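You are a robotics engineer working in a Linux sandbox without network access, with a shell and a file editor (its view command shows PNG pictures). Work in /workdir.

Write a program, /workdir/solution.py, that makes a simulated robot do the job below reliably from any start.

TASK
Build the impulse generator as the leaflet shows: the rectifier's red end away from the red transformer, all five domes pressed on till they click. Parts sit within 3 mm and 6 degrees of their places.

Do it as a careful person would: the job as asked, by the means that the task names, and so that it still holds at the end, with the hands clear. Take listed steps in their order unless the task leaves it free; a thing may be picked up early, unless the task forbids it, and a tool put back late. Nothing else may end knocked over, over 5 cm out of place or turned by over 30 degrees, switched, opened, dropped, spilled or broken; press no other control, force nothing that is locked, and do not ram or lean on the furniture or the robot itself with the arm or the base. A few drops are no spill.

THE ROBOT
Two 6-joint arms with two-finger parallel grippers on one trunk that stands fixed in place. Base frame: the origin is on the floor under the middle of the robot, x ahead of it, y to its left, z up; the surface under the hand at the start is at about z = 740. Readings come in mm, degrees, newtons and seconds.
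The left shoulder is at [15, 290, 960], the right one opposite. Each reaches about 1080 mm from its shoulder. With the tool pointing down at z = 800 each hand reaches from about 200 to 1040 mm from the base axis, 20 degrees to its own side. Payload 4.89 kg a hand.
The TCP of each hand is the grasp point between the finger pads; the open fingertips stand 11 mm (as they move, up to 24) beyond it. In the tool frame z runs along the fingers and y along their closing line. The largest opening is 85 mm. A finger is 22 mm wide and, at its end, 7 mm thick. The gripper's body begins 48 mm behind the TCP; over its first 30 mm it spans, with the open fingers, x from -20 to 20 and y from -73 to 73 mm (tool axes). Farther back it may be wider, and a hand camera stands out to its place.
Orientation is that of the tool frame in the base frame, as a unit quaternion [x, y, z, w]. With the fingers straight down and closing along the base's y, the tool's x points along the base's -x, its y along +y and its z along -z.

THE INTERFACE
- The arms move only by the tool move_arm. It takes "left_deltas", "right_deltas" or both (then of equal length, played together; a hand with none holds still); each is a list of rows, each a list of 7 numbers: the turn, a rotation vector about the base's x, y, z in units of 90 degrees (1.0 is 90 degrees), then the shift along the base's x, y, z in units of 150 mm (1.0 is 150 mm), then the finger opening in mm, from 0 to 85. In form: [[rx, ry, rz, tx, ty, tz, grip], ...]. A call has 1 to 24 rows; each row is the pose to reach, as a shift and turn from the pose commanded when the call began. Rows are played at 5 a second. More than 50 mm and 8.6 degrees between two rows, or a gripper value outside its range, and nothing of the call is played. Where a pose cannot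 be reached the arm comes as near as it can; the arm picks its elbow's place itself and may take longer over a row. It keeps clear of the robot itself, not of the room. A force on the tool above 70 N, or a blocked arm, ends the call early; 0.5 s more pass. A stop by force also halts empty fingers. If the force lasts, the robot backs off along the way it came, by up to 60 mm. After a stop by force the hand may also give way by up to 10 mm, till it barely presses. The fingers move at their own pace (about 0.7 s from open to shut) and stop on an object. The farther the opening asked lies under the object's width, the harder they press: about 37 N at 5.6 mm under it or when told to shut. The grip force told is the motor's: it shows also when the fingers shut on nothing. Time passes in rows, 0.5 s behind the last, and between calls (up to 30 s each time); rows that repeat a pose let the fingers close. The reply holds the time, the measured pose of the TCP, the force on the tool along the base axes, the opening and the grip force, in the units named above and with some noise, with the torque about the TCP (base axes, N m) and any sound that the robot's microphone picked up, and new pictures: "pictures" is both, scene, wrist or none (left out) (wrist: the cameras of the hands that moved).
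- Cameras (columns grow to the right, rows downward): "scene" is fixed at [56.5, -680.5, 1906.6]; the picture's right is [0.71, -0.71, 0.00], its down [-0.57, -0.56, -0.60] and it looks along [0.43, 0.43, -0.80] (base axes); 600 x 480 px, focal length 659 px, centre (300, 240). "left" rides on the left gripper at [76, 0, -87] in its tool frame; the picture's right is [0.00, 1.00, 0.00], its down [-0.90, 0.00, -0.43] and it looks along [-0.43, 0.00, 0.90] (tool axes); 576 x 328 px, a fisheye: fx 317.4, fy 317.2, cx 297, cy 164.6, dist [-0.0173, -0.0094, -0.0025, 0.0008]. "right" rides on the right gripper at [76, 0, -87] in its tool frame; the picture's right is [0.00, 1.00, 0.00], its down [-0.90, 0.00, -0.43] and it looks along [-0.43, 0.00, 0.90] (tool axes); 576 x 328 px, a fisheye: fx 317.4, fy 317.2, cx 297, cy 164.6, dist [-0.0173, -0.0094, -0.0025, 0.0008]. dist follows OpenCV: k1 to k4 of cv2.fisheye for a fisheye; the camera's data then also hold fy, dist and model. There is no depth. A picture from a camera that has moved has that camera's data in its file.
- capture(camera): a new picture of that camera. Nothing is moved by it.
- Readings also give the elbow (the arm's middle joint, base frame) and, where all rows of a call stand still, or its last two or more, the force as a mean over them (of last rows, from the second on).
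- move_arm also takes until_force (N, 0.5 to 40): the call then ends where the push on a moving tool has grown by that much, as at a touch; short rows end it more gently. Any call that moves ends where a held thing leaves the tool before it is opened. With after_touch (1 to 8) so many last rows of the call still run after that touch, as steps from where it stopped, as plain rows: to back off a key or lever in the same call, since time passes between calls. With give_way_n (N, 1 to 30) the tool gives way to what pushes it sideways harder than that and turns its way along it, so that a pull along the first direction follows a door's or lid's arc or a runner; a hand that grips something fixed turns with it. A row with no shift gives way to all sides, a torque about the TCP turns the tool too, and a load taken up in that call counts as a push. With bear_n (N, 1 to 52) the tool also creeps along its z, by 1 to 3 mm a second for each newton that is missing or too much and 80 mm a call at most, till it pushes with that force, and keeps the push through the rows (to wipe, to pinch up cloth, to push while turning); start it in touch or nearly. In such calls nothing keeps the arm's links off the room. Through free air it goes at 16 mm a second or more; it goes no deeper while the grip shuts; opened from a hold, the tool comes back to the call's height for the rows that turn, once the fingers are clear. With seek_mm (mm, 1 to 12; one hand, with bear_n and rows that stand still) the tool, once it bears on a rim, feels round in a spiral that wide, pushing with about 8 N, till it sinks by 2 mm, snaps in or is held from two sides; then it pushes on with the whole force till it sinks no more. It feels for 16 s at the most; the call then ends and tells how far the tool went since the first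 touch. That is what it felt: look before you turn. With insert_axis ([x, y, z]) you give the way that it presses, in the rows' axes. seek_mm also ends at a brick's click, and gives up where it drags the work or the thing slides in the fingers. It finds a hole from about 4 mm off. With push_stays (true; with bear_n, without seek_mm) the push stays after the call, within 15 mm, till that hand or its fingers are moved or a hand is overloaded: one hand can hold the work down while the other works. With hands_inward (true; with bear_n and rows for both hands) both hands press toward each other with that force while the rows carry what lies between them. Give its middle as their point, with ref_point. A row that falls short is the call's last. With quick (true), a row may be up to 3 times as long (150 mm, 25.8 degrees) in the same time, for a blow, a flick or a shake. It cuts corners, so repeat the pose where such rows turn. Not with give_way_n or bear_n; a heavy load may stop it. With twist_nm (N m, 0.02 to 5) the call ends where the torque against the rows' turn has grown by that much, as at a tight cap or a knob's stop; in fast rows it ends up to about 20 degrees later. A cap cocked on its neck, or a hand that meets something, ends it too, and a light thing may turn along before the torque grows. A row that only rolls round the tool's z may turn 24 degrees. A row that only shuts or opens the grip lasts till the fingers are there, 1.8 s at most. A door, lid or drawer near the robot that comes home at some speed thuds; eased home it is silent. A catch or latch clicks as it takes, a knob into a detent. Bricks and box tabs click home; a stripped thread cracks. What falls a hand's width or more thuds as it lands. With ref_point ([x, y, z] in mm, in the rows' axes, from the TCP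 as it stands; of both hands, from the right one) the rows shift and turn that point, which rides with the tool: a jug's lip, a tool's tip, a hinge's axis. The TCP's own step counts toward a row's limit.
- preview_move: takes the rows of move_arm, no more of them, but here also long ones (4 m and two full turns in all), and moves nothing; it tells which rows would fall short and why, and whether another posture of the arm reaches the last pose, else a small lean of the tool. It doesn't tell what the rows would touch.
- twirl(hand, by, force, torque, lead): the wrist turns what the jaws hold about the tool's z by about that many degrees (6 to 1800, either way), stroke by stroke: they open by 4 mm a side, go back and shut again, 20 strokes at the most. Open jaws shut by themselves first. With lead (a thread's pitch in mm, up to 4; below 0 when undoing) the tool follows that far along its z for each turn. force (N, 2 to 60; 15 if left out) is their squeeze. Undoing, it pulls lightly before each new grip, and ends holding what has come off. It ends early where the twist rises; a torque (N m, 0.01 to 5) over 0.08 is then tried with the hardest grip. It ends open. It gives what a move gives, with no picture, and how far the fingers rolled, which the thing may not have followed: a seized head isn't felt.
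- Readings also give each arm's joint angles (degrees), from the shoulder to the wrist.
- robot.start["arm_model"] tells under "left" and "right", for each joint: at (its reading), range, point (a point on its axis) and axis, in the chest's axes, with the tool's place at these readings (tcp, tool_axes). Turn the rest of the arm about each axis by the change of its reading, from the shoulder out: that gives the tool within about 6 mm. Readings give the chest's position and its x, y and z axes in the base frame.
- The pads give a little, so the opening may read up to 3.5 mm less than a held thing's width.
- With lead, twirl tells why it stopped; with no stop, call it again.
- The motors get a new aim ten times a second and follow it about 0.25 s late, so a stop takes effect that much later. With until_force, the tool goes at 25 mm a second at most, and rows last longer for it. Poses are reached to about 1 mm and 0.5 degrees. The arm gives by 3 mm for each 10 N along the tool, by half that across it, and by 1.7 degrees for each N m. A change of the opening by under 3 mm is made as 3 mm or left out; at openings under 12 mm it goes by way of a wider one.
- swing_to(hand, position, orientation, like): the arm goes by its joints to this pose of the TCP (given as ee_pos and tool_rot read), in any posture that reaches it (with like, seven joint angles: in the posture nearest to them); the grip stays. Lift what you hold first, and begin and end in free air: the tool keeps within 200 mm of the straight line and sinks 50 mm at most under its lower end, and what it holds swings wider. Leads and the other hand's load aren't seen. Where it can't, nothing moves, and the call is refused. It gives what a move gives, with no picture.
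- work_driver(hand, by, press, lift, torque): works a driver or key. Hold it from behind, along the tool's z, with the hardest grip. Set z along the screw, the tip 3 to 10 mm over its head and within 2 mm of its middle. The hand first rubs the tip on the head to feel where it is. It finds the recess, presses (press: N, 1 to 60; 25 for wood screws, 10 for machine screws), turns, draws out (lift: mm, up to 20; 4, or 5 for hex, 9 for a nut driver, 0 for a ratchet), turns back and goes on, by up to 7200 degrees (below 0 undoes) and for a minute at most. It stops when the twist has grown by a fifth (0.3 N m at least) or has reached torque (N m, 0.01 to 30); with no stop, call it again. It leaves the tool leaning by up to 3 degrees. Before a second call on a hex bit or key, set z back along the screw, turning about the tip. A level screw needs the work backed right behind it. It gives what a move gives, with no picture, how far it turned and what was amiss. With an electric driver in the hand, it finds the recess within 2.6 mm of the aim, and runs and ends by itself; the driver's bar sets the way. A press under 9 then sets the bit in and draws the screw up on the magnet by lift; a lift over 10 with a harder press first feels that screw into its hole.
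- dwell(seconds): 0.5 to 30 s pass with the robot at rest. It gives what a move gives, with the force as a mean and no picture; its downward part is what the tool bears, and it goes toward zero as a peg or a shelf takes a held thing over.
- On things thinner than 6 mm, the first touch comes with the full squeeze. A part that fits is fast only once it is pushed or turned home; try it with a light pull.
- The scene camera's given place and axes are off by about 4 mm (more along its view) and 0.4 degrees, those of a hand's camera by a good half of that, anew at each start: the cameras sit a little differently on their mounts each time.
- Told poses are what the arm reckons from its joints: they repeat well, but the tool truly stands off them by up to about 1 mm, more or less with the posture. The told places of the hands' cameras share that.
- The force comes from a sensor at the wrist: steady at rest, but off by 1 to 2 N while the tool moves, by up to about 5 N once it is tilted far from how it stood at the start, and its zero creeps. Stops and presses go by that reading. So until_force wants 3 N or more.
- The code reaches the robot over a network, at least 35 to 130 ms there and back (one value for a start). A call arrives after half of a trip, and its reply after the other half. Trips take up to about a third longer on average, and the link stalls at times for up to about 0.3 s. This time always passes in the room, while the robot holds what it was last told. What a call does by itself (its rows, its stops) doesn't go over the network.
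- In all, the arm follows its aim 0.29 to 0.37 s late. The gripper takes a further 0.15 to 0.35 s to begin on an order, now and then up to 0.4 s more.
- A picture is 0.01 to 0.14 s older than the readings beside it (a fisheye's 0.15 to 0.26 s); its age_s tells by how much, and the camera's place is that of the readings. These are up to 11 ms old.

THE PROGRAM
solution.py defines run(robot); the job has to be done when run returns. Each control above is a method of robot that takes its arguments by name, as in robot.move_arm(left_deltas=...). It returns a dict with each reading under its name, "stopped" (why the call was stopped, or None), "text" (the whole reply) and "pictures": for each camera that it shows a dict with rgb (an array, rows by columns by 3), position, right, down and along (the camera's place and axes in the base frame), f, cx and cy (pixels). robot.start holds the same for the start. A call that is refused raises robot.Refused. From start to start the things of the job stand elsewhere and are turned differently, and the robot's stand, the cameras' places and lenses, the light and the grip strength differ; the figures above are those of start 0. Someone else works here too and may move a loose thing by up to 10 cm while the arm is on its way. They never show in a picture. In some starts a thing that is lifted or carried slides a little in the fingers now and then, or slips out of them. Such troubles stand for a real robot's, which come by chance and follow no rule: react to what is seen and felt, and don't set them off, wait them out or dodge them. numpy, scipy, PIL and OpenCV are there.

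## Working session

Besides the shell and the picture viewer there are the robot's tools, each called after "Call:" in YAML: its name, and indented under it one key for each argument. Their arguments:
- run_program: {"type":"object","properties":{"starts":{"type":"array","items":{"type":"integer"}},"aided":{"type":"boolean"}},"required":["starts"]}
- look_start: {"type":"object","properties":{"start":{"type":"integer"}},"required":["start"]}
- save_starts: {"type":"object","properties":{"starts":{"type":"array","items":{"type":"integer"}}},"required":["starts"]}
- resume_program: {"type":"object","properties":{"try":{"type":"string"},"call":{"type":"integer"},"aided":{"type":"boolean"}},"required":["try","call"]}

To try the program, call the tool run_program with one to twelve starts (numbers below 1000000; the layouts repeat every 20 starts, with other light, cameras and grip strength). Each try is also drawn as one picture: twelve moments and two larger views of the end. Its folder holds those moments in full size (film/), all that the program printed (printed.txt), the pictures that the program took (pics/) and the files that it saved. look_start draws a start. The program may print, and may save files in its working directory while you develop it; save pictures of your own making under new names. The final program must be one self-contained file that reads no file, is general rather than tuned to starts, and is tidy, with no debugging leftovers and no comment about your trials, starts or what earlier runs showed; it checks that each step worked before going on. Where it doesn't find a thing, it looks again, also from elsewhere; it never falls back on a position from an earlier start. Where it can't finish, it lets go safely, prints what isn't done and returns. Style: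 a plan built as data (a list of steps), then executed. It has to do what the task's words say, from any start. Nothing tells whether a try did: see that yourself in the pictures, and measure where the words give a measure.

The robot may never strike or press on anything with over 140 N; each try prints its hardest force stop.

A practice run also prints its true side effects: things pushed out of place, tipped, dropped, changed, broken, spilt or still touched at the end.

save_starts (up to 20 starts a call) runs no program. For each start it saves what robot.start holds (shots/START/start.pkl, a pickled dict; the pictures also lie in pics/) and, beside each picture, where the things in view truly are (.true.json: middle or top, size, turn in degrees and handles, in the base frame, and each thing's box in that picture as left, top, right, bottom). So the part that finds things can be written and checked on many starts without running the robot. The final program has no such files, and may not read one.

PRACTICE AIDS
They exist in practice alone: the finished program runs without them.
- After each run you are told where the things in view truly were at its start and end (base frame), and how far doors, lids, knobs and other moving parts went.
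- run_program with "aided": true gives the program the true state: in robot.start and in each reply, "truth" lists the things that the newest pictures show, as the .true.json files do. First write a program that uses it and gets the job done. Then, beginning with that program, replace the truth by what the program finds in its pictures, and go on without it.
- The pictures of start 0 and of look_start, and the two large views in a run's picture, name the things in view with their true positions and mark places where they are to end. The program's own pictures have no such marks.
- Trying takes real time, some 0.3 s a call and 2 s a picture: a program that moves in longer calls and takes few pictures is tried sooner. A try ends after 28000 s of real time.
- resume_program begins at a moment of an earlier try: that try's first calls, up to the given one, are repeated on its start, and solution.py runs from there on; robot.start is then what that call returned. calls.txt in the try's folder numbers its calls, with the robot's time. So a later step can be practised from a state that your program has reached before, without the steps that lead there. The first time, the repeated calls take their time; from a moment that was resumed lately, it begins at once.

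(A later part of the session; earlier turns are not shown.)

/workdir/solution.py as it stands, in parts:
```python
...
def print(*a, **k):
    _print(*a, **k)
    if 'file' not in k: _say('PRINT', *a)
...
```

```bash
cd /workdir && cat runs/009_start4/log.txt | cut -c1-230
```

```text
[50 124s] stock 18/18 cpu 53 plate [695.5   9.9 754. ] [('yello', 576, 24, 787), ('blue ', 673, 390, 787), ('suppo', 807, 6, 787), ('tail ', 556, 209, 787), ('conne', 667, 248, 757), ('conne', 559, -54, 757), ('conne', 542, 121, 7
[50 124s] STEP fit the support insulator at brown cpu 61
[54 163s]   close orange resistor [692.3 -45.3 763. ] moved 2.3 like 0.50 err [ 0.3 -0.3  0. ] yaw -0.0 tilt 0.0/0
[59 176s]   picked orange resistor by left [692.2 -44.9 779.8] yaw -102 off 0 open 17.3 hold [-0.3  0.  16.8]
[62 183s]   hold orange resistor shift [-1.9  0.6  1.8] turn [ 0.   2.  -0.3] like 0.63 open 17.3 err [ 1.8  0.4 -1.5] yaw 0.0 tilt 2.0/0 | before err [-0.  -0.2  0.3] yaw -0.2 tilt 0.0/0
[65 189s]    stop text: stopped in row 10 (left hand): the force on the tool changed by as much as was asked; the commanded pose now lies on the row's line, as far along as the tool got
[65 189s]    touch [-0.1 -0.1  5.1] from goal, F [-0.3 -0.5  0.9] open 17.3
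[66 190s]   lower orange resistor -> True at [778.7 303.1 767.5] yaw -0 off 2 part [781.5 303.8 749. ]
[71 200s]   close support insulator [812.5   6.1 787. ] moved 5.1 like 0.51 err [0.5 0.1 0. ] yaw 3.0 tilt 0.0/0
[75 209s]   picked support insulator by left [812.4   6.4 815.6] yaw -30 off 0 open 37.4 hold [-0.2 -0.  75.6]
[77 213s]   hold support insulator shift [-0.5  0.4 -0.5] turn [ 0.3 -0.1  2.5] like 0.75 open 37.4 err [ 1.  -0.   0.6] yaw 0.6 tilt 0.1/0 | before err [ 0.6 -0.5  0.1] yaw 3.1 tilt 0.3/0
[80 220s]    touch [ 0.1 -0.   6.6] from goal, F [-0.6 -0.7  1.4] open 37.4
[81 220s]   lower support insulator -> True at [744.6   9.4 835.1] yaw 7 off 0 part [745.2  10.  807. ]
[84 225s]   sits True off seat [0.3 0.5 0. ] like 0.48 err [0.4 0.6 0. ] yaw 3.4 tilt 0.0/0
[84 225s] STEP fit the blue capacitor at blue cpu 96
[86 230s]   close blue capacitor [673.  389.9 787. ] moved 0.2 like 0.53 err [ 1.  -0.1  0. ] yaw -2.4 tilt 0.0/0
[90 239s]   picked blue capacitor by left [673.4 389.7 815.4] yaw 10 off 0 open 35.6 hold [ 0.4  0.  75.4]
[92 244s]   hold blue capacitor shift [ 0.2  0.6 -0.7] turn [-0.   0.  -2.1] like 0.78 open 35.6 err [ 0.7 -0.2  0.3] yaw -0.7 tilt 0.2/0 | before err [ 0.6 -0.9 -0.4] yaw -2.8 tilt 0.2/0
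[95 251s]    touch [-0.2 -0.3  6.6] from goal, F [-0.5 -0.3  0.7] open 35.6
[96 252s]   lower blue capacitor -> True at [745.7 -95.8 834.7] yaw -29 off 0 part [745.5 -95.  807. ]
[99 256s]   sits True off seat [-0.3  0.1  0. ] like 0.45 err [0.2 0.1 0. ] yaw 0.9 tilt 0.0/0
[99 256s] STEP fit the tail resistor at white cpu 98
[101 262s]   close tail resistor [556.3 209.2 787. ] moved 0.4 like 0.84 err [0.3 0.2 0. ] yaw -1.9 tilt 0.0/0
[105 270s]   picked tail resistor by left [556.1 209.1 815.2] yaw -0 off 0 open 33.1 hold [-0.4  0.  75.2]
[107 275s]   hold tail resistor shift [ 0.   0.5 -0.5] turn [-0.   0.1 -2.3] like 0.79 open 33.1 err [ 0.6 -0.4  0.5] yaw 0.3 tilt 0.2/0 | before err [ 0.3 -0.8 -0. ] yaw -1.9 tilt 0.1/0
[110 281s]    touch [ 0.2 -0.2  6.4] from goal, F [-0.9 -0.3  0.9] open 33.1
[111 282s]   lower tail resistor -> True at [639.8 -95.3 834.7] yaw -39 off 0 part [640.3 -95.1 807. ]
[114 287s]   sits True off seat [0.1 0.2 0. ] like 0.67 err [0.4 0.1 0. ] yaw -1.9 tilt 0.0/0
[114 287s] STEP fit the yellow capacitor at yellow cpu 99
[116 291s]   close yellow capacitor [576.6  24.  787. ] moved 0.1 like 0.51 err [0.6 0.  0. ] yaw -0.4 tilt 0.0/0
[120 300s]   picked yellow capacitor by left [576.5  23.8 814.9] yaw -40 off 0 open 35.6 hold [ 0.3  0.  74.9]
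[122 305s]   hold yellow capacitor shift [-0.4  0.4  0. ] turn [-0.1  0.1  0.8] like 0.76 open 35.6 err [ 0.7 -0.3 -0.1] yaw -1.7 tilt 0.2/0 | before err [ 0.2 -0.6 -0.1] yaw -0.9 tilt 0.3/0
[125 311s]    touch [0.6 0.2 6.1] from goal, F [-0.2 -0.1  0.6] open 35.6
[126 312s]   lower yellow capacitor -> True at [639.5   9.5 834.9] yaw -5 off 0 part [639.8   9.8 807. ]
[129 316s]   sits True off seat [0.7 0.3 0. ] like 0.50 err [0.5 0.1 0. ] yaw 2.6 tilt 0.0/0
[129 316s] STEP fit the connecting cup at red cpu 101
[131 323s]   close connecting cup [563.6 321.1 757. ] moved 0.6 like 0.69 err [0.6 0.1 0. ] yaw 1.7 tilt 0.0/0
[135 334s]   picked connecting cup by left [563.9 321.2 768.3] yaw -0 off 0 open 41.8 hold [ 0.3 -0.  28.3]
[137 339s]   hold connecting cup shift [ 0.2  0.5 -0.7] turn [ 0.  -0.1  1.6] like 0.71 open 41.8 err [ 1.  -0.2  1. ] yaw -0.7 tilt 0.3/0 | before err [ 1.2 -0.7  0.3] yaw 0.9 tilt 0.3/0
[140 345s]    touch [ 0.1 -0.3  7. ] from goal, F [-0.6 -0.8  1. ] open 41.8
[141 346s]   lower connecting cup -> True at [746.  114.3 872.2] yaw -6 off 0 part [745.6 114.9 861.6]
[144 350s]   sits True off seat [ 0.5 -0.3  0. ] like 0.66 err [ 1.1  0.6 -0.4] yaw 1.6 tilt 0.0/0
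[144 350s] STEP fit the connecting cup at brown cpu 105
[147 362s]   close connecting cup [558.3 -53.2 757. ] moved 0.5 like 0.68 err [0.3 0.8 0. ] yaw -1.2 tilt 0.0/0
[151 372s]   picked connecting cup by right [558.5 -53.  768.3] yaw 30 off 0 open 42.1 hold [ 0.3  0.  28.3]
[153 377s]   hold connecting cup shift [ 0.2  1.1 -0.5] turn [-0.  -0.  -1.1] like 0.70 open 42.1 err [-0.3  0.8  0.3] yaw -0.1 tilt 0.2/0 | before err [ 0.4 -0.1 -0.2] yaw -1.2 tilt 0.2/0
[156 383s]    touch [0.1 0.6 6.8] from goal, F [-1.1  0.   1. ] open 42.1
[157 384s]   lower connecting cup -> True at [745.5   9.4 872.4] yaw 24 off 0 part [744.6  10.2 861.6]
[160 389s]   sits True off seat [0.7 0.3 0. ] like 0.72 err [ 0.2  0.5 -0.4] yaw 0.4 tilt 0.0/0
[160 389s] STEP fit the connecting cup at blue cpu 108
[162 395s]   close connecting cup [541.7 121.1 757. ] moved 0.7 like 0.74 err [-0.3  1.1  0. ] yaw 0.7 tilt 0.0/0
[166 406s]   picked connecting cup by right [541.8 121.2 768.8] yaw 40 off 0 open 42.1 hold [ 0.2 -0.  28.8]
[168 411s]   hold connecting cup shift [ 0.6  1.2 -0.4] turn [ 0.1 -0.   1. ] like 0.72 open 42.1 err [-0.3  0.7  0.1] yaw 0.1 tilt 0.2/0 | before err [ 0.4 -0.4 -0.3] yaw 1.1 tilt 0.2/0
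[171 417s]    touch [0.1 0.2 6.8] from goal, F [-0.1 -0.1  1.2] open 42.1
[172 418s]   lower connecting cup -> True at [745.3 -95.3 873. ] yaw 4 off 0 part [744.5 -94.1 861.6]
[175 423s]   sits True off seat [ 0.7 -0.   0. ] like 0.70 err [ 0.2  0.8 -0.4] yaw -1.8 tilt 0.0/0
[175 423s] STEP fit the connecting cup at white cpu 112
[178 432s]   close connecting cup [667.2 247.9 757. ] moved 0.3 like 0.67 err [ 0.2 -0.1  0. ] yaw 0.5 tilt 0.0/0
[182 442s]   picked connecting cup by left [666.9 247.4 768.4] yaw 10 off 0 open 42.1 hold [-0.4  0.  28.4]
[184 448s]   hold connecting cup shift [-0.2  0.2 -0.1] turn [ 0.  -0.3  1.6] like 0.67 open 42.1 err [ 0.8 -0.1 -0.1] yaw -0.4 tilt 0.5/0 | before err [ 0.5 -0.1 -0.2] yaw 1.2 tilt 0.4/0
[187 454s]    touch [ 0.1 -0.6  6.5] from goal, F [-0.4 -1.1  1.6] open 42.1
[188 455s]   lower connecting cup -> True at [639.6 -94.9 872.9] yaw -45 off 0 part [640.2 -95.1 861.6]
[191 460s]   sits True off seat [0.3 0.  0. ] like 0.68 err [ 0.4 -0.  -0.4] yaw 0.8 tilt 0.0/0
[191 460s] STEP fit the connecting cup at yellow cpu 114
[193 465s]   close connecting cup [779.5 223.6 757. ] moved 0.2 like 0.71 err [0.5 0.6 0. ] yaw -1.1 tilt 0.0/0
[197 475s]   picked connecting cup by left [779.8 224.1 768. ] yaw -20 off 0 open 41.8 hold [ 0.2  0.  28. ]
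[199 480s]   hold connecting cup shift [-0.2  0.4 -0.5] turn [ 0.  -0.1  0.2] like 0.70 open 41.8 err [ 0.5  0.1 -0.1] yaw -0.7 tilt 0.3/0 | before err [ 0.3 -0.3 -0.6] yaw -0.5 tilt 0.2/0
[202 486s]    touch [ 0.6 -0.3  7. ] from goal, F [-0.8 -0.9  1.1] open 41.8
[203 487s]   lower connecting cup -> True at [640.    9.7 872.1] yaw -3 off 0 part [640.1  10.1 861.6]
[206 492s]   sits True off seat [ 0.8 -0.2  0. ] like 0.70 err [ 0.9 -0.1 -0.4] yaw -0.2 tilt 0.0/0
[206 492s] STEP fit the rectifier stick at red and brown cpu 116
[211 507s]   close rectifier stick [ 717.8 -159.6  749. ] moved 1.6 like 0.67 err [-0.2  0.4  0. ] yaw 0.0 tilt 0.0/0
[215 519s]   picked rectifier stick by right [ 735.1 -166.6  770.3] yaw -8 off 12 open 18.0 hold [17.9  0.  21.9]
[218 526s]   hold rectifier stick shift [-0.   0.9  1. ] turn [ 0.   0.1 -0. ] like 0.63 open 18.0 err [ 1.6  0.4 -0.9] yaw -0.3 tilt 0.3/13 | before err [0.7 0.5 0.1] yaw -0.3 tilt 0.3/13
[221 533s]    touch [ 0.2 -0.1  6.8] from goal, F [-0.2 -0.4  1. ] open 18.0
[222 534s]   lower rectifier stick -> True at [744.6  44.2 884.9] yaw -90 off 0 part [745.5  62.2 862.1]
[225 538s]   sits True off seat [ 0.5 -0.3 -1. ] like 0.57 err [ 1.  -0.1 -2.9] yaw 0.4 tilt 1.0/13
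[225 538s] STEP fit the green resistor at brown and blue cpu 120
[229 548s]   close green resistor [ 663.  -325.5  749. ] moved 1.3 like 0.62 err [-0.   0.5  0. ] yaw 0.5 tilt 0.0/162
[234 561s]   picked green resistor by right [ 663.  -325.1  766.4] yaw -1 off 0 open 18.0 hold [ 0.  -0.  17.4]
[237 568s]   hold green resistor shift [-0.   0.8  0.7] turn [0.  0.2 0.1] like 0.58 open 18.0 err [-0.5  1.2 -0.4] yaw -0.0 tilt 0.2/162 | before err [0.3 1.2 0.3] yaw 0.1 tilt 0.0/162
[240 575s]    touch [ 0.8 -0.1  7.4] from goal, F [0.1 0.1 0.8] open 18.0
[241 576s]   lower green resistor -> True at [745.4 -42.6 880.2] yaw 90 off 0 part [744.6 -42.6 862.1]
[244 580s]   sits True off seat [ 0.4 -1.   1.8] like 0.61 err [ 0.1 -0.6 -0.1] yaw 0.8 tilt 2.4/162
[244 580s] STEP fit the spark gap tube at blue and white cpu 122
[248 590s]   close spark gap tube [ 793.9 -244.7  763. ] moved 3.1 like 0.46 err [-0.1  1.3 -3. ] yaw -0.0 tilt 0.0/0
[252 600s]   picked spark gap tube by right [ 793.9 -244.7  779.5] yaw 90 off 0 open 16.9 hold [ 0.   0.  16.5]
[255 607s]   hold spark gap tube shift [-5.3  0.8  4.8] turn [ 0.  -3.8 -0.1] like 0.51 open 16.9 err [ 6.2  0.8 -6.8] yaw 0.1 tilt 4.0/0 | before err [ 0.9 -0.  -2. ] yaw 0.0 tilt 0.2/0
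[258 614s]    touch [ 0.3 -0.1 11.5] from goal, F [ 1.2 -0.1 -0.3] open 16.9
[259 616s]   lower spark gap tube -> False at [688.1 -95.1 883.7] yaw -0 off 4 part [692.1 -94.3 862.1]
[261 620s]    touch [ 1.  -0.1  2.7] from goal, F [0.4 0.  0.7] open 16.9
[262 621s]   lower spark gap tube -> True at [689.2 -95.1 883.7] yaw -0 off 4 part [693.2 -94.3 862.1]
[265 625s]   sits True off seat [ 2.2 -0.1 -0. ] like 0.54 err [-0.7  0.6 -1.9] yaw 0.5 tilt 1.9/2
[265 625s] STEP fit the orange resistor at white and yellow cpu 124
[270 638s]   close orange resistor [780.3 300.4 749. ] moved 3.6 like 0.52 err [0.3 0.4 0. ] yaw -0.0 tilt 0.0/18
[274 649s]   picked orange resistor by left [780.6 300.8 766.1] yaw -0 off 0 open 18.0 hold [ 0.3 -0.  17.1]
[277 656s]   hold orange resistor shift [-0.   0.5  0.2] turn [-0.  0. -0.] like 0.55 open 18.0 err [ 0.3 -1.1  0.3] yaw 0.1 tilt 0.3/18 | before err [-0.2 -1.1  0.5] yaw 0.1 tilt 0.2/18
[280 663s]    touch [0.8 0.1 7.8] from goal, F [-1.3 -0.5  0.2] open 18.0
[281 664s]   lower orange resistor -> True at [639.7 -43.3 879.4] yaw -90 off 0 part [640.2 -43.  862.1]
[284 669s]   sits True off seat [ 0.4 -0.7 -1. ] like 0.48 err [ 0.7 -0.7 -2.9] yaw -0.5 tilt 0.2/18
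[284 669s] STEP fit the corona dome at red cpu 126
[288 680s]   close corona dome [ 571.8 -194.6  752. ] moved 1.5 like 0.71 err [-0.2  1.4  0. ] yaw -0.0 tilt 0.0/0
[292 691s]   picked corona dome by left [ 571.9 -194.4  764.2] yaw -40 off 0 open 41.8 hold [-0.1  0.  24.2]
[294 696s]   hold corona dome shift [-1.5  0.3 -0.7] turn [-0.  -0.1 -0. ] like 0.83 open 41.8 err [0.7 0.1 0.2] yaw -0.0 tilt 0.1/0 | before err [-0.8  0.1 -0.5] yaw -0.0 tilt 0.2/0
[297 702s]    touch [-0.2  0.1  8.6] from goal, F [-0.8 -0.8  1.3] open 41.8
[298 703s]   lower corona dome -> True at [744.4 114.5 894.1] yaw -10 off 0 part [745.9 114.5 882.6]
[301 708s]   sits True off seat [0.7 0.4 0. ] like 0.85 err [ 1.6 -0.1 -1.4] yaw 0.0 tilt 0.0/0
[301 708s] STEP press the corona dome at red cpu 131
[305 715s]    touch [0.  0.5 9.3] from goal, F [-0.5 -0.7  2. ] open 0.0
[309 720s]    ! None heard: snap
[310 722s] STEP fit the corona dome at brown cpu 131
[315 739s]   close corona dome [ 524.5 -371.4  752. ] moved 2.0 like 0.76 err [ -6.5 -76.4   0. ] yaw -0.0 tilt 0.0/0
[319 749s]   picked corona dome by right [ 524.4 -371.1  764.3] yaw -10 off 0 open 42.1 hold [-0.3  0.  24.3]
[322 756s]   hold corona dome shift [-0.6  0.9 -0.9] turn [-0.  -0.1 -0. ] like 0.84 open 42.1 err [ 14.5 -83.   45.5] yaw 0.0 tilt 0.1/0 | before err [ 14.8 -84.   44.6] yaw 0.0 tilt 0.2/0
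[325 762s]    touch [-0.2 -0.1  8.9] from goal, F [0.2 0.4 0.5] open 42.1
[326 763s]   lower corona dome -> True at [745.1   9.3 894. ] yaw 52 off 0 part [744.8  10.3 882.6]
[329 767s]   sits True off seat [0.2 0.8 0. ] like 0.87 err [ 1.000e-01 -1.028e+02 -4.000e-01] yaw 0.0 tilt 0.0/0
[329 767s] STEP press the corona dome at brown cpu 136
[333 775s]    touch [0.2 0.3 9.3] from goal, F [-0.2  0.   1.1] open 0.0
[337 780s]    ! None heard: snap
[338 782s] STEP fit the corona dome at blue cpu 137
[342 812s]   close corona dome [ 530.5 -293.9  752. ] moved 1.3 like 0.71 err [-0.5  1.1  0. ] yaw -0.0 tilt 0.0/0
[346 824s]   picked corona dome by right [ 530.4 -294.1  765.9] yaw 0 off 8 open 42.1 hold [ 3.4  0.  25.7]
[348 830s]   hold corona dome shift [-0.5  0.9 -1.1] turn [-0.  -0.2  0. ] like 0.87 open 42.1 err [-0.9  1.5  0.4] yaw -0.0 tilt 0.2/0 | before err [-0.6  0.6 -0.7] yaw -0.0 tilt 0.2/0
[351 836s]    touch [0.  0.1 8.8] from goal, F [-0.4 -0.4  1.4] open 42.1
[352 837s]   lower corona dome -> True at [745.  -95.6 895.4] yaw 40 off 8 part [744.8 -94.6 882.6]
[355 841s]   sits True off seat [1.4 0.5 0. ] like 0.84 err [ 1.2  1.9 -1.4] yaw 0.0 tilt 0.0/0
[355 841s] STEP press the corona dome at blue cpu 160
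[359 849s]    touch [-0.1 -0.3  9.2] from goal, F [-0.3 -0.4  1.4] open 0.0
[364 855s]    ! None heard: snap
[365 857s] STEP fit the corona dome at white cpu 161
[369 867s]   close corona dome [ 803.  -349.3  752. ] moved 0.8 like 0.72 err [-0.   0.7  0. ] yaw -0.0 tilt 0.0/0
[373 878s]   picked corona dome by right [ 802.8 -349.2  764.2] yaw 0 off 0 open 41.8 hold [-0.1 -0.  24.2]
[375 883s]   hold corona dome shift [-0.4  1.1 -0.5] turn [-0.1 -0.1  0. ] like 0.84 open 41.8 err [-0.6  0.9  0.5] yaw -0.0 tilt 0.3/0 | before err [-0.5 -0.3  0.1] yaw -0.0 tilt 0.4/0
[378 889s]    touch [-0.1 -0.2  8.3] from goal, F [0.2 0.  0.4] open 41.8
[379 890s]   lower corona dome -> True at [639.7 -95.  894.3] yaw 20 off 0 part [639.8 -93.7 882.6]
[382 894s]   sits True off seat [ 0.6 -0.2  0. ] like 0.79 err [ 1.4  1.1 -1.4] yaw 0.0 tilt 0.0/0
[382 894s] STEP press the corona dome at white cpu 162
[386 902s]    touch [0.1 0.4 9.4] from goal, F [-0.2 -0.2  1.2] open 0.0
[391 908s]    ! None heard: snap
[392 910s] STEP fit the corona dome at yellow cpu 162
[396 919s]   close corona dome [ 908.8 -285.2  752. ] moved 1.4 like 0.73 err [ 163.8 -190.2 -131. ] yaw 0.0 tilt 0.0/0
[400 929s]   picked corona dome by right [ 909.1 -285.4  763.8] yaw -0 off 0 open 41.0 hold [ 0.4  0.  23.8]
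[402 935s]   hold corona dome shift [-0.4  0.8 -0.7] turn [-0.  -0.1  0. ] like 0.88 open 41.0 err [ 22.5 116.3  45.2] yaw -0.0 tilt 0.3/0 | before err [ 22.4 115.4  44.5] yaw -0.0 tilt 0.3/0
[405 941s]    touch [-0.2 -0.5  8.5] from goal, F [-0.1 -0.4  1.4] open 41.0
[406 942s]   lower corona dome -> True at [640.1   9.8 893.7] yaw 24 off 0 part [639.8  10.6 882.6]
[409 947s]   sits True off seat [0.6 0.  0. ] like 0.82 err [  0.5 105.6  -0.4] yaw 0.0 tilt 0.0/0
[409 947s] STEP press the corona dome at yellow cpu 164
[413 954s]    touch [-0.2 -0.2  9.2] from goal, F [ 0.  -0.1  1.3] open 0.0
[416 958s]    ! None heard: snap
[418 963s] PRINT The impulse generator is built.
[418 963s] END cpu 164
```

View /workdir/runs/009_start4/film.png

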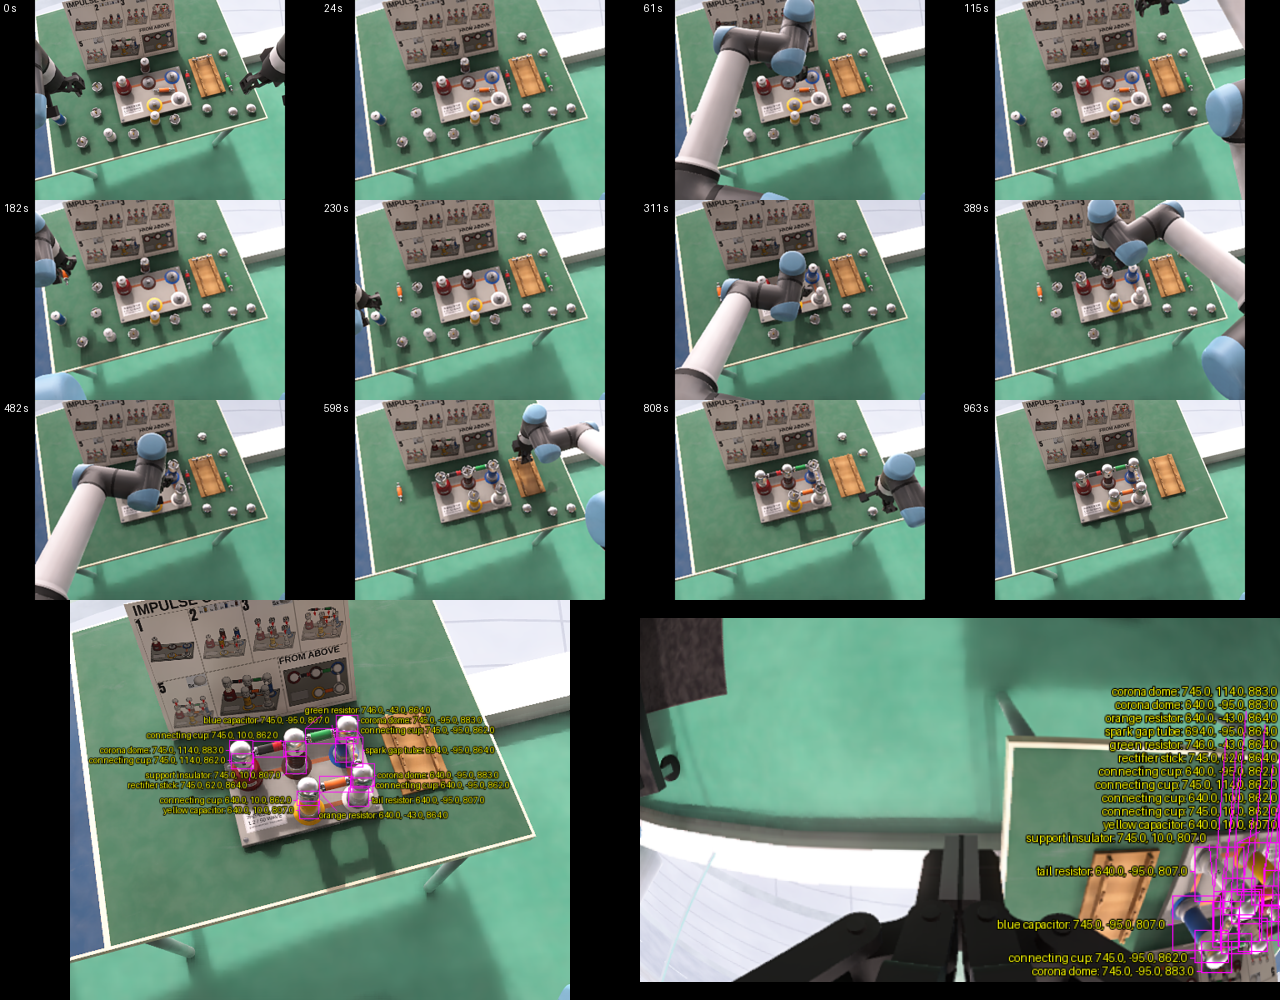

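```bash
cd /workdir && grep -n "" runs/009_start1/log.txt | cut -c1-250 | grep -v "touch\|lower.*True" | sed -n '1,200p' | awk 'NR==1 || NR>38' | head -75; echo; sed -n '/STEP fit the rect/,$p' runs/009_start13/log.txt | cut -c1-250 | head -75
```

```text
1:[41 75s] stock 18/18 cpu 27 plate [ 694.8 -140.   754. ] [('yello', 782, 41, 787), ('blue ', 952, 158, 787), ('suppo', 844, -94, 787), ('tail ', 521, 214, 787), ('conne', 661, 62, 757), ('conne', 662, 143, 757), ('conne', 534, 51, 757), ('conne', 5
53:[162 373s]   hold connecting cup shift [-0.2  0.  -0.3] turn [ 0.1 -0.   1.8] like 0.74 open 41.5 err [ 0.   0.6 -0.1] yaw -0.9 tilt 0.1/0 | before err [-0.2  0.6 -0.4] yaw 0.8 tilt 0.2/0
56:[169 384s]   sits True off seat [0.6 0.3 0. ] like 0.65 err [ 0.6  0.7 -0.4] yaw -0.5 tilt 0.0/0
57:[169 384s] STEP fit the connecting cup at white cpu 81
58:[171 391s]   close connecting cup [662.2 143.5 757. ] moved 0.4 like 0.69 err [0.2 0.5 0. ] yaw -0.3 tilt 0.0/0
59:[175 401s]   picked connecting cup by right [662.3 143.6 767.9] yaw 50 off 0 open 41.5 hold [ 0.2  0.  27.9]
60:[177 407s]   hold connecting cup shift [ 0.3  0.  -0.2] turn [0.  0.  0.6] like 0.69 open 41.5 err [-0.7  0.3  0.3] yaw -0.4 tilt 0.2/0 | before err [-0.4  0.2  0.1] yaw 0.1 tilt 0.2/0
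62:[181 414s]   lower connecting cup -> False at [ 640.2 -244.9  872.3] yaw -15 off 0 part [ 639.8 -244.8  861.6]
64:[184 419s]   lower connecting cup -> False at [ 641.3 -244.9  872.3] yaw -15 off 0 part [ 640.9 -244.8  861.6]
66:[187 424s]   lower connecting cup -> False at [ 639.1 -244.9  872.3] yaw -15 off 0 part [ 638.7 -244.8  861.6]
68:[190 429s]   lower connecting cup -> False at [ 640.2 -243.8  872.3] yaw -15 off 0 part [ 639.8 -243.7  861.6]
70:[193 434s]   lower connecting cup -> False at [ 640.2 -246.   872.3] yaw -15 off 0 part [ 639.8 -245.9  861.6]
71:[195 435s]   hold connecting cup shift [-1.5 -0.1  5.6] turn [-0.1 -1.5 -1.9] like 0.70 open 42.0 err [ 1.3  0.3 -0.8] yaw 3.0 tilt 1.5/0 | before err [-0.1  0.8  4.7] yaw 1.1 tilt 0.0/0
74:[202 447s]   sits True off seat [-0.1  0.4  0. ] like 0.71 err [-0.   0.4 -0.4] yaw 0.2 tilt 0.0/0
75:[202 447s] STEP fit the connecting cup at yellow cpu 84
76:[205 455s]   close connecting cup [764.3 192.1 757. ] moved 0.5 like 0.71 err [0.3 0.1 0. ] yaw -0.4 tilt 0.0/0
77:[209 465s]   picked connecting cup by left [764.3 192.2 768.7] yaw -30 off 0 open 41.5 hold [ 0.1  0.  28.7]
78:[211 470s]   hold connecting cup shift [ 0.1  0.3 -0.1] turn [-0.1 -0.1 -0.8] like 0.68 open 41.5 err [-0.   0.3  0.2] yaw 1.1 tilt 0.1/0 | before err [ 0.  -0.   0.1] yaw 0.3 tilt 0.1/0
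81:[218 481s]   sits True off seat [ 0.2 -0.5  0. ] like 0.70 err [ 0.4 -0.5 -0.4] yaw -1.5 tilt 0.0/0
82:[218 481s] STEP fit the rectifier stick at red and brown cpu 86
83:[223 495s]   close rectifier stick [ 767.9 -534.9  749. ] moved 1.5 like 0.65 err [-0.1  0.1  0. ] yaw 0.0 tilt 0.0/0
84:[227 506s]   picked rectifier stick by right [ 767.8 -534.5  766.3] yaw -110 off 0 open 17.2 hold [-0.4  0.  17.3]
85:[230 515s]   hold rectifier stick shift [-0.7 -0.2 -0.2] turn [ 0.   0.1 -0.1] like 0.66 open 16.8 err [-0.8  1.6  0.3] yaw -0.3 tilt 0.1/0 | before err [-1.   0.9  0.1] yaw -0.4 tilt 0.2/0
88:[237 527s]   sits True off seat [ 0.6 -1.3  1.9] like 0.66 err [ 0.6  0.4 -0. ] yaw -0.6 tilt 4.3/0
89:[237 527s] STEP fit the green resistor at brown and blue cpu 88
90:[241 537s]   close green resistor [ 638.4 -553.8  749. ] moved 1.2 like 0.63 err [0.4 0.2 0. ] yaw 0.5 tilt 0.0/0
91:[245 547s]   picked green resistor by right [ 638.7 -553.8  766.3] yaw -30 off 0 open 16.8 hold [ 0.2  0.  17.3]
92:[248 554s]   hold green resistor shift [ 0.1 -0.3  0.1] turn [-0.   0.   0.1] like 0.56 open 16.8 err [-0.4  1.2 -0.4] yaw -0.1 tilt 0.1/0 | before err [-0.7  1.3 -0.3] yaw -0.0 tilt 0.1/0
95:[255 567s]   sits True off seat [ 0.1 -0.8  1.1] like 0.67 err [ 0.4  0.8 -0.8] yaw 0.1 tilt 3.0/0
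96:[255 567s] STEP fit the spark gap tube at blue and white cpu 90
97:[260 578s]   close spark gap tube [ 556.8 -386.1  749. ] moved 0.8 like 0.60 err [-0.2 -0.1  0. ] yaw 0.0 tilt 0.0/0
98:[264 588s]   picked spark gap tube by right [ 557.3 -385.7  766.4] yaw 49 off 0 open 17.2 hold [ 0.6 -0.  17.4]
99:[266 593s]   hold spark gap tube shift [-3.2  0.1  2.7] turn [-0.  -1.2 -0.1] like 0.57 open 17.2 err [ 2.   1.1 -3.7] yaw 0.5 tilt 1.1/0 | before err [-1.2  1.  -0.9] yaw 0.5 tilt 0.1/0
102:[273 606s]   sits True off seat [-1.3  0.2  0.5] like 0.59 err [ 1.   0.6 -1.4] yaw -0.1 tilt 0.2/0
103:[273 606s] STEP fit the orange resistor at white and yellow cpu 92
104:[277 614s]   close orange resistor [526.1 -25.4 749. ] moved 4.1 like 0.70 err [0.1 0.6 0. ] yaw -0.0 tilt 0.0/18
105:[281 625s]   picked orange resistor by right [526.4 -25.2 766.2] yaw 30 off 0 open 18.0 hold [ 0.3 -0.  17.2]
106:[283 631s]   hold orange resistor shift [-0.5 -0.1  1.1] turn [-0.   0.4  0. ] like 0.61 open 17.6 err [ 0.2  1.3 -1.5] yaw 0.3 tilt 0.3/25 | before err [ 0.2  0.8 -0.4] yaw 0.4 tilt 0.1/25
109:[290 643s]   sits True off seat [-0.4 -1.4  2.6] like 0.67 err [-0.3 -0.   0.7] yaw -0.0 tilt 4.1/31
110:[290 643s] STEP fit the corona dome at red cpu 94
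111:[295 660s]   close corona dome [ 530.5 -483.   752. ] moved 0.8 like 0.83 err [-351.5    3.     0. ] yaw -0.0 tilt 0.0/0
112:[299 670s]   picked corona dome by right [ 530.7 -483.1  764.2] yaw -20 off 0 open 42.0 hold [ 0.2  0.  24.2]
113:[302 677s]   hold corona dome shift [-11.1   0.1   5.7] turn [-0.1 17.1 -0. ] like 0.83 open 42.0 err [-59.9 245.9 170.1] yaw 0.0 tilt 17.1/0 | before err [-68.  238.4 175.8] yaw 0.0 tilt 0.1/0
116:[309 688s]   sits True off seat [-0.1 -0.4  0. ] like 0.48 err [-86.3 220.5 130.6] yaw -0.0 tilt 0.0/0
117:[309 688s] STEP press the corona dome at red cpu 99
118:[313 696s] PRINT press the corona dome at red: the fingers found no dome to press
119:[341 738s] stock 4/4 cpu 1 plate [ 694.8 -140.   754. ] [('coron', 830, -255, 752), ('coron', 548, -259, 752), ('coron', 893, -418, 752), ('coron', 881, -487, 752)]
120:[345 751s] PRINT press the corona dome at red: the fingers found no dome to press
121:[373 792s] stock 4/4 cpu 1 plate [ 694.8 -140.   754. ] [('coron', 892, -418, 752), ('coron', 547, -259, 752), ('coron', 881, -487, 752), ('coron', 830, -255, 752)]
122:[377 805s] PRINT press the corona dome at red: the fingers found no dome to press
123:[405 847s] stock 4/4 cpu 1 plate [ 694.8 -140.   754. ] [('coron', 830, -255, 752), ('coron', 892, -419, 752), ('coron', 882, -486, 752), ('coron', 547, -259, 752)]
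124:[409 860s] PRINT press the corona dome at red: the fingers found no dome to press
125:[437 902s] stock 4/4 cpu 1 plate [ 694.8 -140.   754. ] [('coron', 830, -255, 752), ('coron', 548, -259, 752), ('coron', 882, -487, 752), ('coron', 893, -418, 752)]
126:[441 915s] PRINT press the corona dome at red: the fingers found no dome to press
127:[469 956s] stock 4/4 cpu 1 plate [ 694.8 -140.   754. ] [('coron', 892, -418, 752), ('coron', 547, -259, 752), ('coron', 830, -255, 752), ('coron', 881, -486, 752)]
128:[473 969s] PRINT press the corona dome at red: the fingers found no dome to press
129:[473 969s] PRINT Stopping: it was tried six times. Not done: press the corona dome at red fit the corona dome at brown press the corona dome at brown fit the corona dome at blue press the corona dome at blue fit the corona dome at white press the
130:[475 975s] END cpu 117

[203 453s] STEP fit the rectifier stick at red and brown cpu 68
[207 462s]   close rectifier stick [ 467.3 -195.   750.7] moved 1.4 like 0.61 err [ 1.3  0.  -2.3] yaw 0.9 tilt 8.1/90
[211 473s]   picked rectifier stick by left [ 465.4 -194.9  767.3] yaw -10 off 8 open 18.0 hold [ 0.4  0.  16.7]
[214 479s]   hold rectifier stick shift [-2.2 -0.3  1.8] turn [ 0.  -6.  -0.3] like 0.57 open 17.6 err [ 0.6 -1.5 -3.8] yaw 0.4 tilt 5.9/99 | before err [ 0.9  0.7 -2. ] yaw 0.2 tilt 0.1/99
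[217 486s]    touch [ 0.6 -0.4  7.2] from goal, F [0.9 1.1 1.5] open 17.6
[218 487s]   lower rectifier stick -> True at [644.9 -86.8 880.6] yaw -90 off 6 part [644.6 -86.5 862.1]
[221 492s]   sits True off seat [0.3 1.3 0.6] like 0.49 err [ 0.9  0.7 -1.3] yaw 0.4 tilt 1.3/115
[221 492s] STEP fit the green resistor at brown and blue cpu 71
[226 505s]   close green resistor [ 516.5 -361.4  753.8] moved 1.7 like 0.58 err [-0.5  0.6  0.8] yaw 0.1 tilt 9.6/25
[230 516s]   picked green resistor by right [ 520.3 -355.6  771.7] yaw 21 off 15 open 17.6 hold [ 8.6 -0.  17.2]
[232 521s]   hold green resistor shift [-0.2  0.3  1. ] turn [ 0.   0.4 -0. ] like 0.58 open 17.6 err [-1.   1.1 -0.5] yaw 0.4 tilt 0.4/12 | before err [-0.7  0.9  0.4] yaw 0.3 tilt 0.0/12
[235 528s]    touch [0.4 0.1 7.9] from goal, F [-0.2  0.   1. ] open 17.6
[236 529s]   lower green resistor -> True at [ 644.4 -183.5  880.3] yaw 90 off 0 part [ 644.2 -191.8  862.1]
[239 533s]   sits True off seat [0.5 0.6 1.2] like 0.64 err [-1.2  0.8 -0.7] yaw 0.9 tilt 2.1/10
[239 533s] STEP fit the spark gap tube at blue and white cpu 74
[243 544s]   close spark gap tube [439.2  -6.2 751.2] moved 2.4 like 0.55 err [-0.8 -0.2  2.2] yaw 0.1 tilt 0.4/18
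[247 554s]   picked spark gap tube by right [439.3  -6.  768.1] yaw 60 off 1 open 18.0 hold [ 0.1 -0.  16.9]
[249 559s]   hold spark gap tube shift [-0.3  0.2  0.6] turn [-0.   0.1  0. ] like 0.55 open 18.0 err [-0.7  0.3  1.2] yaw -0.2 tilt 0.0/18 | before err [-1.   0.2  1.8] yaw -0.2 tilt 0.1/18
[252 566s]    touch [-0.1 -0.7  9.6] from goal, F [0.1 0.6 1.3] open 18.0
[253 567s]   lower spark gap tube -> True at [ 592.7 -245.2  879.6] yaw 0 off 0 part [ 592.9 -245.1  862.1]
[256 571s]   sits True off seat [ 2.3 -0.2 -1.7] like 0.53 err [ 2.2  0.7 -3.6] yaw 0.9 tilt 1.6/19
[256 571s] STEP fit the orange resistor at white and yellow cpu 76
[260 581s]   close orange resistor [ 592.2 -460.2  749. ] moved 1.5 like 0.59 err [-0.8 -0.2  0. ] yaw 0.5 tilt 0.0/0
[265 594s]   picked orange resistor by right [ 583.4 -460.8  766.2] yaw 4 off 0 open 17.2 hold [-8.8 -0.  17.2]
[266 596s]    ! stopped in row 7 (right hand): the held thing left the tool; the commanded pose is now the measured one
[266 596s] PRINT fit the orange resistor at white and yellow: the right arm was stopped: stopped in row 7 (right hand): the held thing left the tool; the commanded pose is now the measured one
[293 635s]   sits False off seat [0. 0. 0.] like 0.05 err [-54.9 260.5 113.1] yaw -88.9 tilt 0.0/54
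[293 635s] stock 6/6 cpu 4 plate [ 595.  -140.4  754. ] [('orang', 595, -453, 750), ('coron', 454, -471, 752), ('coron', 642, -523, 752), ('coron', 419, -275, 752), ('coron', 902, -431, 752), ('coron', 790, -391, 752)]
[297 649s]   close orange resistor [ 594.4 -453.2  749. ] moved 1.4 like 0.62 err [-0.6 -0.2  0. ] yaw 0.3 tilt 0.0/54
[301 659s]   picked orange resistor by right [ 594.6 -456.8  770.3] yaw -1 off 12 open 17.2 hold [ 0.3 -0.  21.6]
[304 666s]   hold orange resistor shift [-1.8 -0.2  2.7] turn [-0.   1.1 -0.1] like 0.57 open 17.2 err [-0.1  1.5 -2.6] yaw 0.0 tilt 1.2/67 | before err [-0.3 -0.3  0.1] yaw -0.1 tilt 0.0/67
[307 673s]    touch [0.4 0.6 6.4] from goal, F [-0.3  0.8  0.8] open 17.2
[308 674s]   lower orange resistor -> True at [ 539.3 -194.1  886.3] yaw 90 off 1 part [ 539.5 -192.1  862.1]
[311 678s]   sits True off seat [-0.5 -1.4  0.3] like 0.50 err [-1.  -0.5 -1.6] yaw 0.5 tilt 0.9/74
[311 678s] STEP fit the corona dome at red cpu 85
[315 694s]   close corona dome [ 419.  -275.8  752. ] moved 1.2 like 0.75 err [-1.  -0.8  0. ] yaw 0.0 tilt 0.0/0
[319 704s]   picked corona dome by right [ 418.9 -275.5  763.8] yaw -0 off 0 open 42.0 hold [-0.1  0.  23.8]
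[321 709s]   hold corona dome shift [-1.3 -0.  -0.7] turn [ 0.  -0.1 -0. ] like 0.82 open 42.0 err [-0.   0.1  0.4] yaw 0.0 tilt 0.2/0 | before err [-0.7 -1.  -0.3] yaw 0.0 tilt 0.1/0
[324 715s]    touch [ 0.4 -0.1  8.7] from goal, F [0.4 0.5 1.3] open 42.0
[325 716s]   lower corona dome -> True at [644.3 -35.7 893.7] yaw 59 off 0 part [645.  -34.6 882.6]
[328 720s]   sits True off seat [1.  0.9 0. ] like 0.80 err [ 0.   1.3 -1.4] yaw 0.0 tilt 0.0/0
[328 720s] STEP press the corona dome at red cpu 95
[332 728s]    touch [-0.1 -0.1  9.6] from goal, F [0.  0.8 0.8] open 0.0
[335 732s]    ! None heard: snap
[336 733s] STEP fit the corona dome at brown cpu 95
[340 751s]   close corona dome [ 452.6 -472.   752. ] moved 2.1 like 0.72 err [-189.4   51.     0. ] yaw 0.0 tilt 0.0/0
[344 761s]   picked corona dome by right [ 453.1 -472.   763.6] yaw -30 off 0 open 42.0 hold [ 0.3  0.  23.6]
[346 767s]   hold corona dome shift [-0.4  0.3 -0.7] turn [-0.  -0.1 -0. ] like 0.84 open 42.0 err [ 18.1 -87.   45.1] yaw 0.0 tilt 0.1/0 | before err [ 18.  -87.5  44.4] yaw 0.0 tilt 0.0/0
[346 767s] PRINT fit the corona dome at brown: the corona dome cannot be put down as it is held
[347 768s] PRINT fit the corona dome at brown: the corona dome cannot be put down as it is held
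[347 768s] PRINT fit the corona dome at brown: the corona dome cannot be put down as it is held
[347 768s] PRINT fit the corona dome at brown: the corona dome cannot be put down as it is held
[347 768s] PRINT fit the corona dome at brown: the corona dome cannot be put down as it is held
[347 768s] PRINT fit the corona dome at brown: the corona dome cannot be put down as it is held
[347 768s] PRINT Stopping: it was tried six times. Not done: fit the corona dome at brown press the corona dome at brown fit the corona dome at blue press the corona dome at blue fit the corona dome at white press the corona dome at white fit the cor
[347 768s] PRINT The hands are not clear: the corona dome cannot be put down as it is held
[347 768s] END cpu 106
```

```bash
cd /workdir && sed -n '111,118p' runs/009_start1/log.txt | cut -c1-200; cat > dev/ov.py <<'E'
import sys,glob,cv2,numpy as np
# usage: ov.py cols run:pattern ...
ims=[]
for a in sys.argv[2:]:
    r,pat=a.split(':')
    for p in pat.split(','):
        p=f'{int(p):04d}*' if p.isdigit() else '*'+p+'*'
        ims+=[cv2.resize(cv2.imread(f),(390,390)) for f in sorted(glob.glob(f'/workdir/runs/{r}/ov_{p}'))]
c=int(sys.argv[1])
while len(ims)%c: ims.append(ims[0]*0)
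cv2.imwrite('/workdir/pics/m.png',np.vstack([np.hstack(ims[i:i+c]) for i in range(0,len(ims),c)]))
E
python dev/ov.py 4 009_start1:295,302,309,177,195,266 009_start4:62,255,265,294,301 009_start13:214
```

```text
[295 660s]   close corona dome [ 530.5 -483.   752. ] moved 0.8 like 0.83 err [-351.5    3.     0. ] yaw -0.0 tilt 0.0/0
[299 670s]   picked corona dome by right [ 530.7 -483.1  764.2] yaw -20 off 0 open 42.0 hold [ 0.2  0.  24.2]
[302 677s]   hold corona dome shift [-11.1   0.1   5.7] turn [-0.1 17.1 -0. ] like 0.83 open 42.0 err [-59.9 245.9 170.1] yaw 0.0 tilt 17.1/0 | before err [-68.  238.4 175.8] yaw 0.0 tilt 0.1/0
[305 683s]    touch [0.1 0.2 9.8] from goal, F [-0.5 -1.4  0.3] open 42.0
[306 684s]   lower corona dome -> True at [729.5 -37.4 896.6] yaw 12 off 17 part [744.8 -34.1 882.6]
[309 688s]   sits True off seat [-0.1 -0.4  0. ] like 0.48 err [-86.3 220.5 130.6] yaw -0.0 tilt 0.0/0
[309 688s] STEP press the corona dome at red cpu 99
[313 696s] PRINT press the corona dome at red: the fingers found no dome to press
```

View /workdir/pics/m.png

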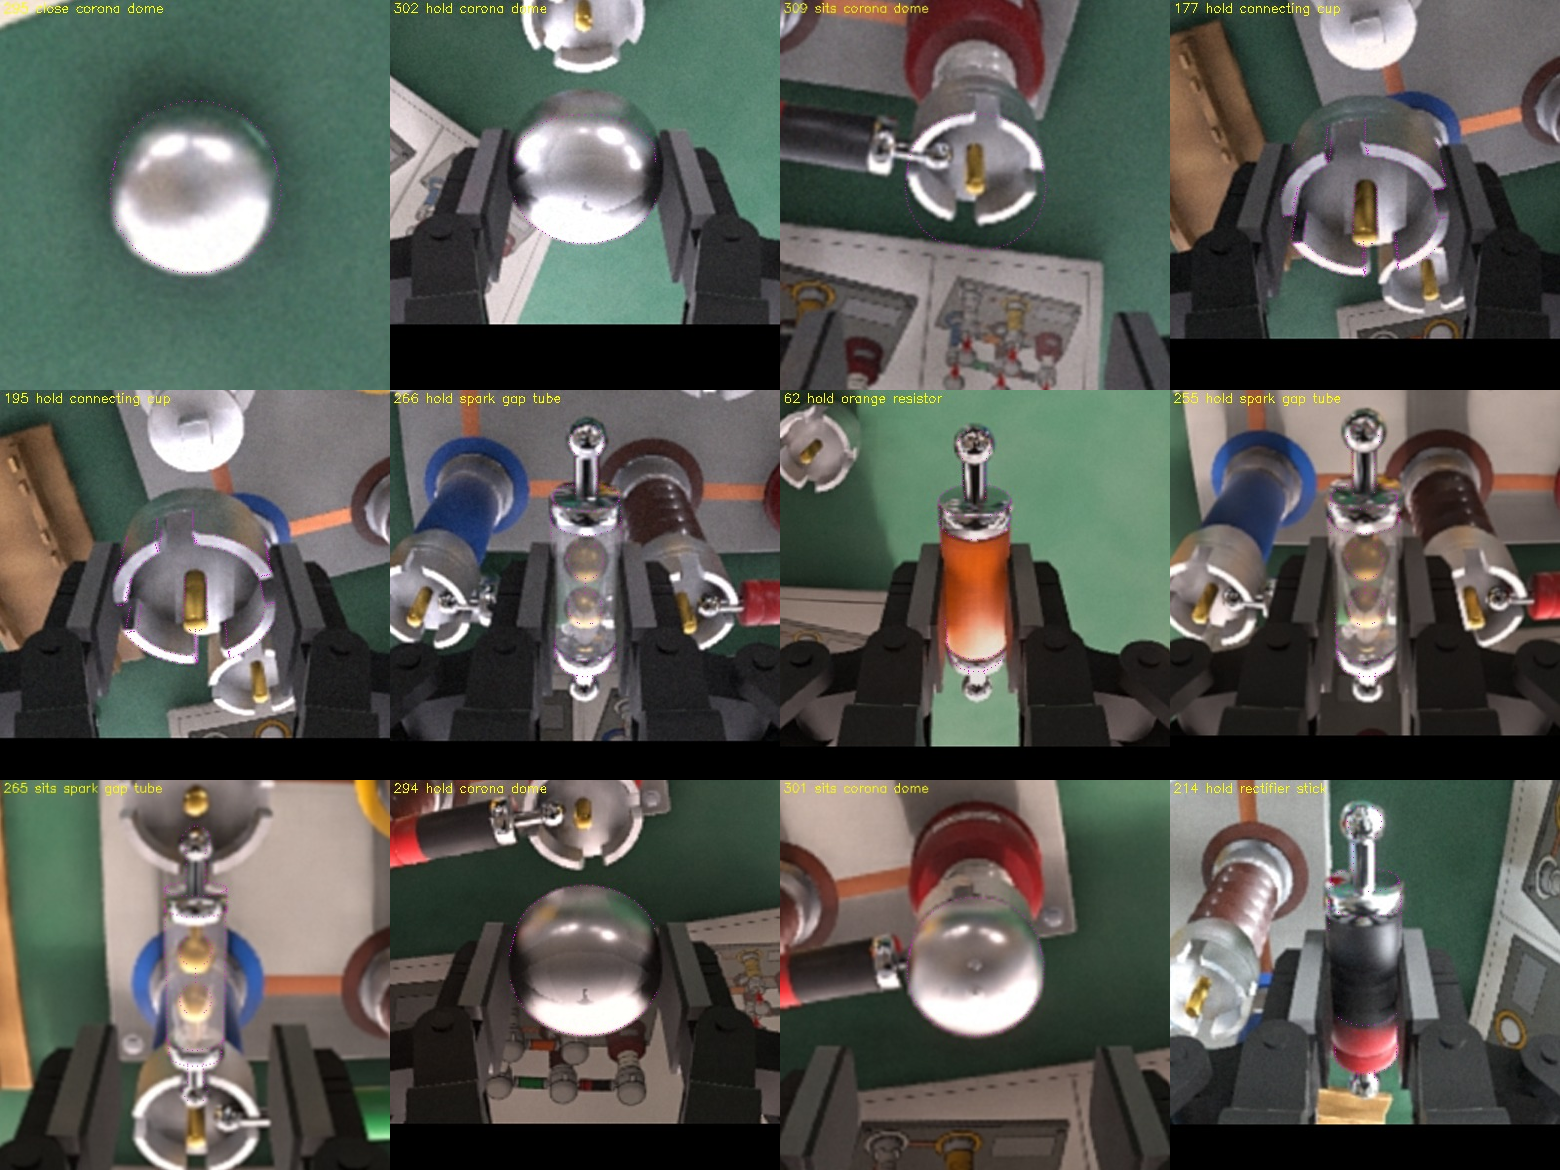

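```bash
cd /workdir && ls -l --time-style=full-iso runs/009_start1/{solution.py,log.txt,film.png} runs/009_start1/ov_00* | head -6; ls runs/009_start1/film; sed -n '60,73p' runs/009_start1/log.txt | cut -c1-200; python - <<'E'
import cv2,numpy as np,glob
f=sorted(glob.glob('runs/009_start1/pics/*_right.png'))+sorted(glob.glob('runs/009_start1/pics/*_left.png'))
f=[x for x in f if 313<int(x.split('/')[-1][:3])<342]
print(f)
ims=[cv2.imread(x) for x in f[:3]+f[6:9]]
cv2.imwrite('pics/m.png',np.vstack([np.hstack(ims[:3]),np.hstack(ims[3:6])]))
E
```

```text
-rw-r--r-- 1 agent agent 1392265 1970-01-01 00:00:00.000000000 +0000 runs/009_start1/film.png
-rw-r--r-- 1 agent agent   14662 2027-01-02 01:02:35.795022993 +0000 runs/009_start1/log.txt
-rw-r--r-- 1 agent agent   27525 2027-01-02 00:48:52.314858504 +0000 runs/009_start1/ov_0045_close.jpg
-rw-r--r-- 1 agent agent   30948 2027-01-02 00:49:10.317812911 +0000 runs/009_start1/ov_0052_hold.jpg
-rw-r--r-- 1 agent agent   28472 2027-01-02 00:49:28.375606447 +0000 runs/009_start1/ov_0061_close.jpg
-rw-r--r-- 1 agent agent   34947 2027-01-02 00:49:41.729018138 +0000 runs/009_start1/ov_0067_hold.jpg
00_0s.png
01_21s.png
02_68s.png
03_123s.png
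04_175s.png
05_219s.png
06_319s.png
07_399s.png
08_553s.png
09_688s.png
10_900s.png
11_975s.png
[177 407s]   hold connecting cup shift [ 0.3  0.  -0.2] turn [0.  0.  0.6] like 0.69 open 41.5 err [-0.7  0.3  0.3] yaw -0.4 tilt 0.2/0 | before err [-0.4  0.2  0.1] yaw 0.1 tilt 0.2/0
[180 412s]    touch [ 0.   0.5 11.1] from goal, F [ 0.4 -0.1  0.1] open 42.0
[181 414s]   lower connecting cup -> False at [ 640.2 -244.9  872.3] yaw -15 off 0 part [ 639.8 -244.8  861.6]
[183 417s]    touch [-0.8  0.  11. ] from goal, F [ 0.1 -0.1 -0.8] open 42.0
[184 419s]   lower connecting cup -> False at [ 641.3 -244.9  872.3] yaw -15 off 0 part [ 640.9 -244.8  861.6]
[186 422s]    touch [ 0.5  0.1 11.1] from goal, F [ 0.3 -0.2  0.1] open 42.0
[187 424s]   lower connecting cup -> False at [ 639.1 -244.9  872.3] yaw -15 off 0 part [ 638.7 -244.8  861.6]
[189 427s]    touch [-0.3 -0.5 11. ] from goal, F [ 0.8 -1.1 -0.4] open 42.0
[190 429s]   lower connecting cup -> False at [ 640.2 -243.8  872.3] yaw -15 off 0 part [ 639.8 -243.7  861.6]
[192 432s]    touch [-0.2  0.7 11.2] from goal, F [0.8 0.4 0.1] open 42.0
[193 434s]   lower connecting cup -> False at [ 640.2 -246.   872.3] yaw -15 off 0 part [ 639.8 -245.9  861.6]
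[195 435s]   hold connecting cup shift [-1.5 -0.1  5.6] turn [-0.1 -1.5 -1.9] like 0.70 open 42.0 err [ 1.3  0.3 -0.8] yaw 3.0 tilt 1.5/0 | before err [-0.1  0.8  4.7] yaw 1.1 tilt 0.0/0
[198 442s]    touch [0.8 0.1 5.6] from goal, F [ 0.3 -0.2 -0.3] open 42.0
[199 443s]   lower connecting cup -> True at [ 639.4 -244.8  877.9] yaw -14 off 1 part [ 640.  -245.   861.6]
['runs/009_start1/pics/314_right.png', 'runs/009_start1/pics/316_right.png', 'runs/009_start1/pics/318_right.png', 'runs/009_start1/pics/325_right.png', 'runs/009_start1/pics/332_right.png', 'runs/009_start1/pics/336_right.png', 'runs/009_start1/pics/338_right.png']Traceback (most recent call last):
  File "<stdin>", line 6, in <module>
    return _nx.concatenate(arrs, 0, dtype=dtype, casting=casting)
           ~~~~~~~~~~~~~~~^^^^^^^^^^^^^^^^^^^^^^^^^^^^^^^^^^^^^^^
ValueError: all the input array dimensions except for the concatenation axis must match exactly, but along dimension 1, the array at index 0 has size 1728 and the array at index 1 has size 576
```

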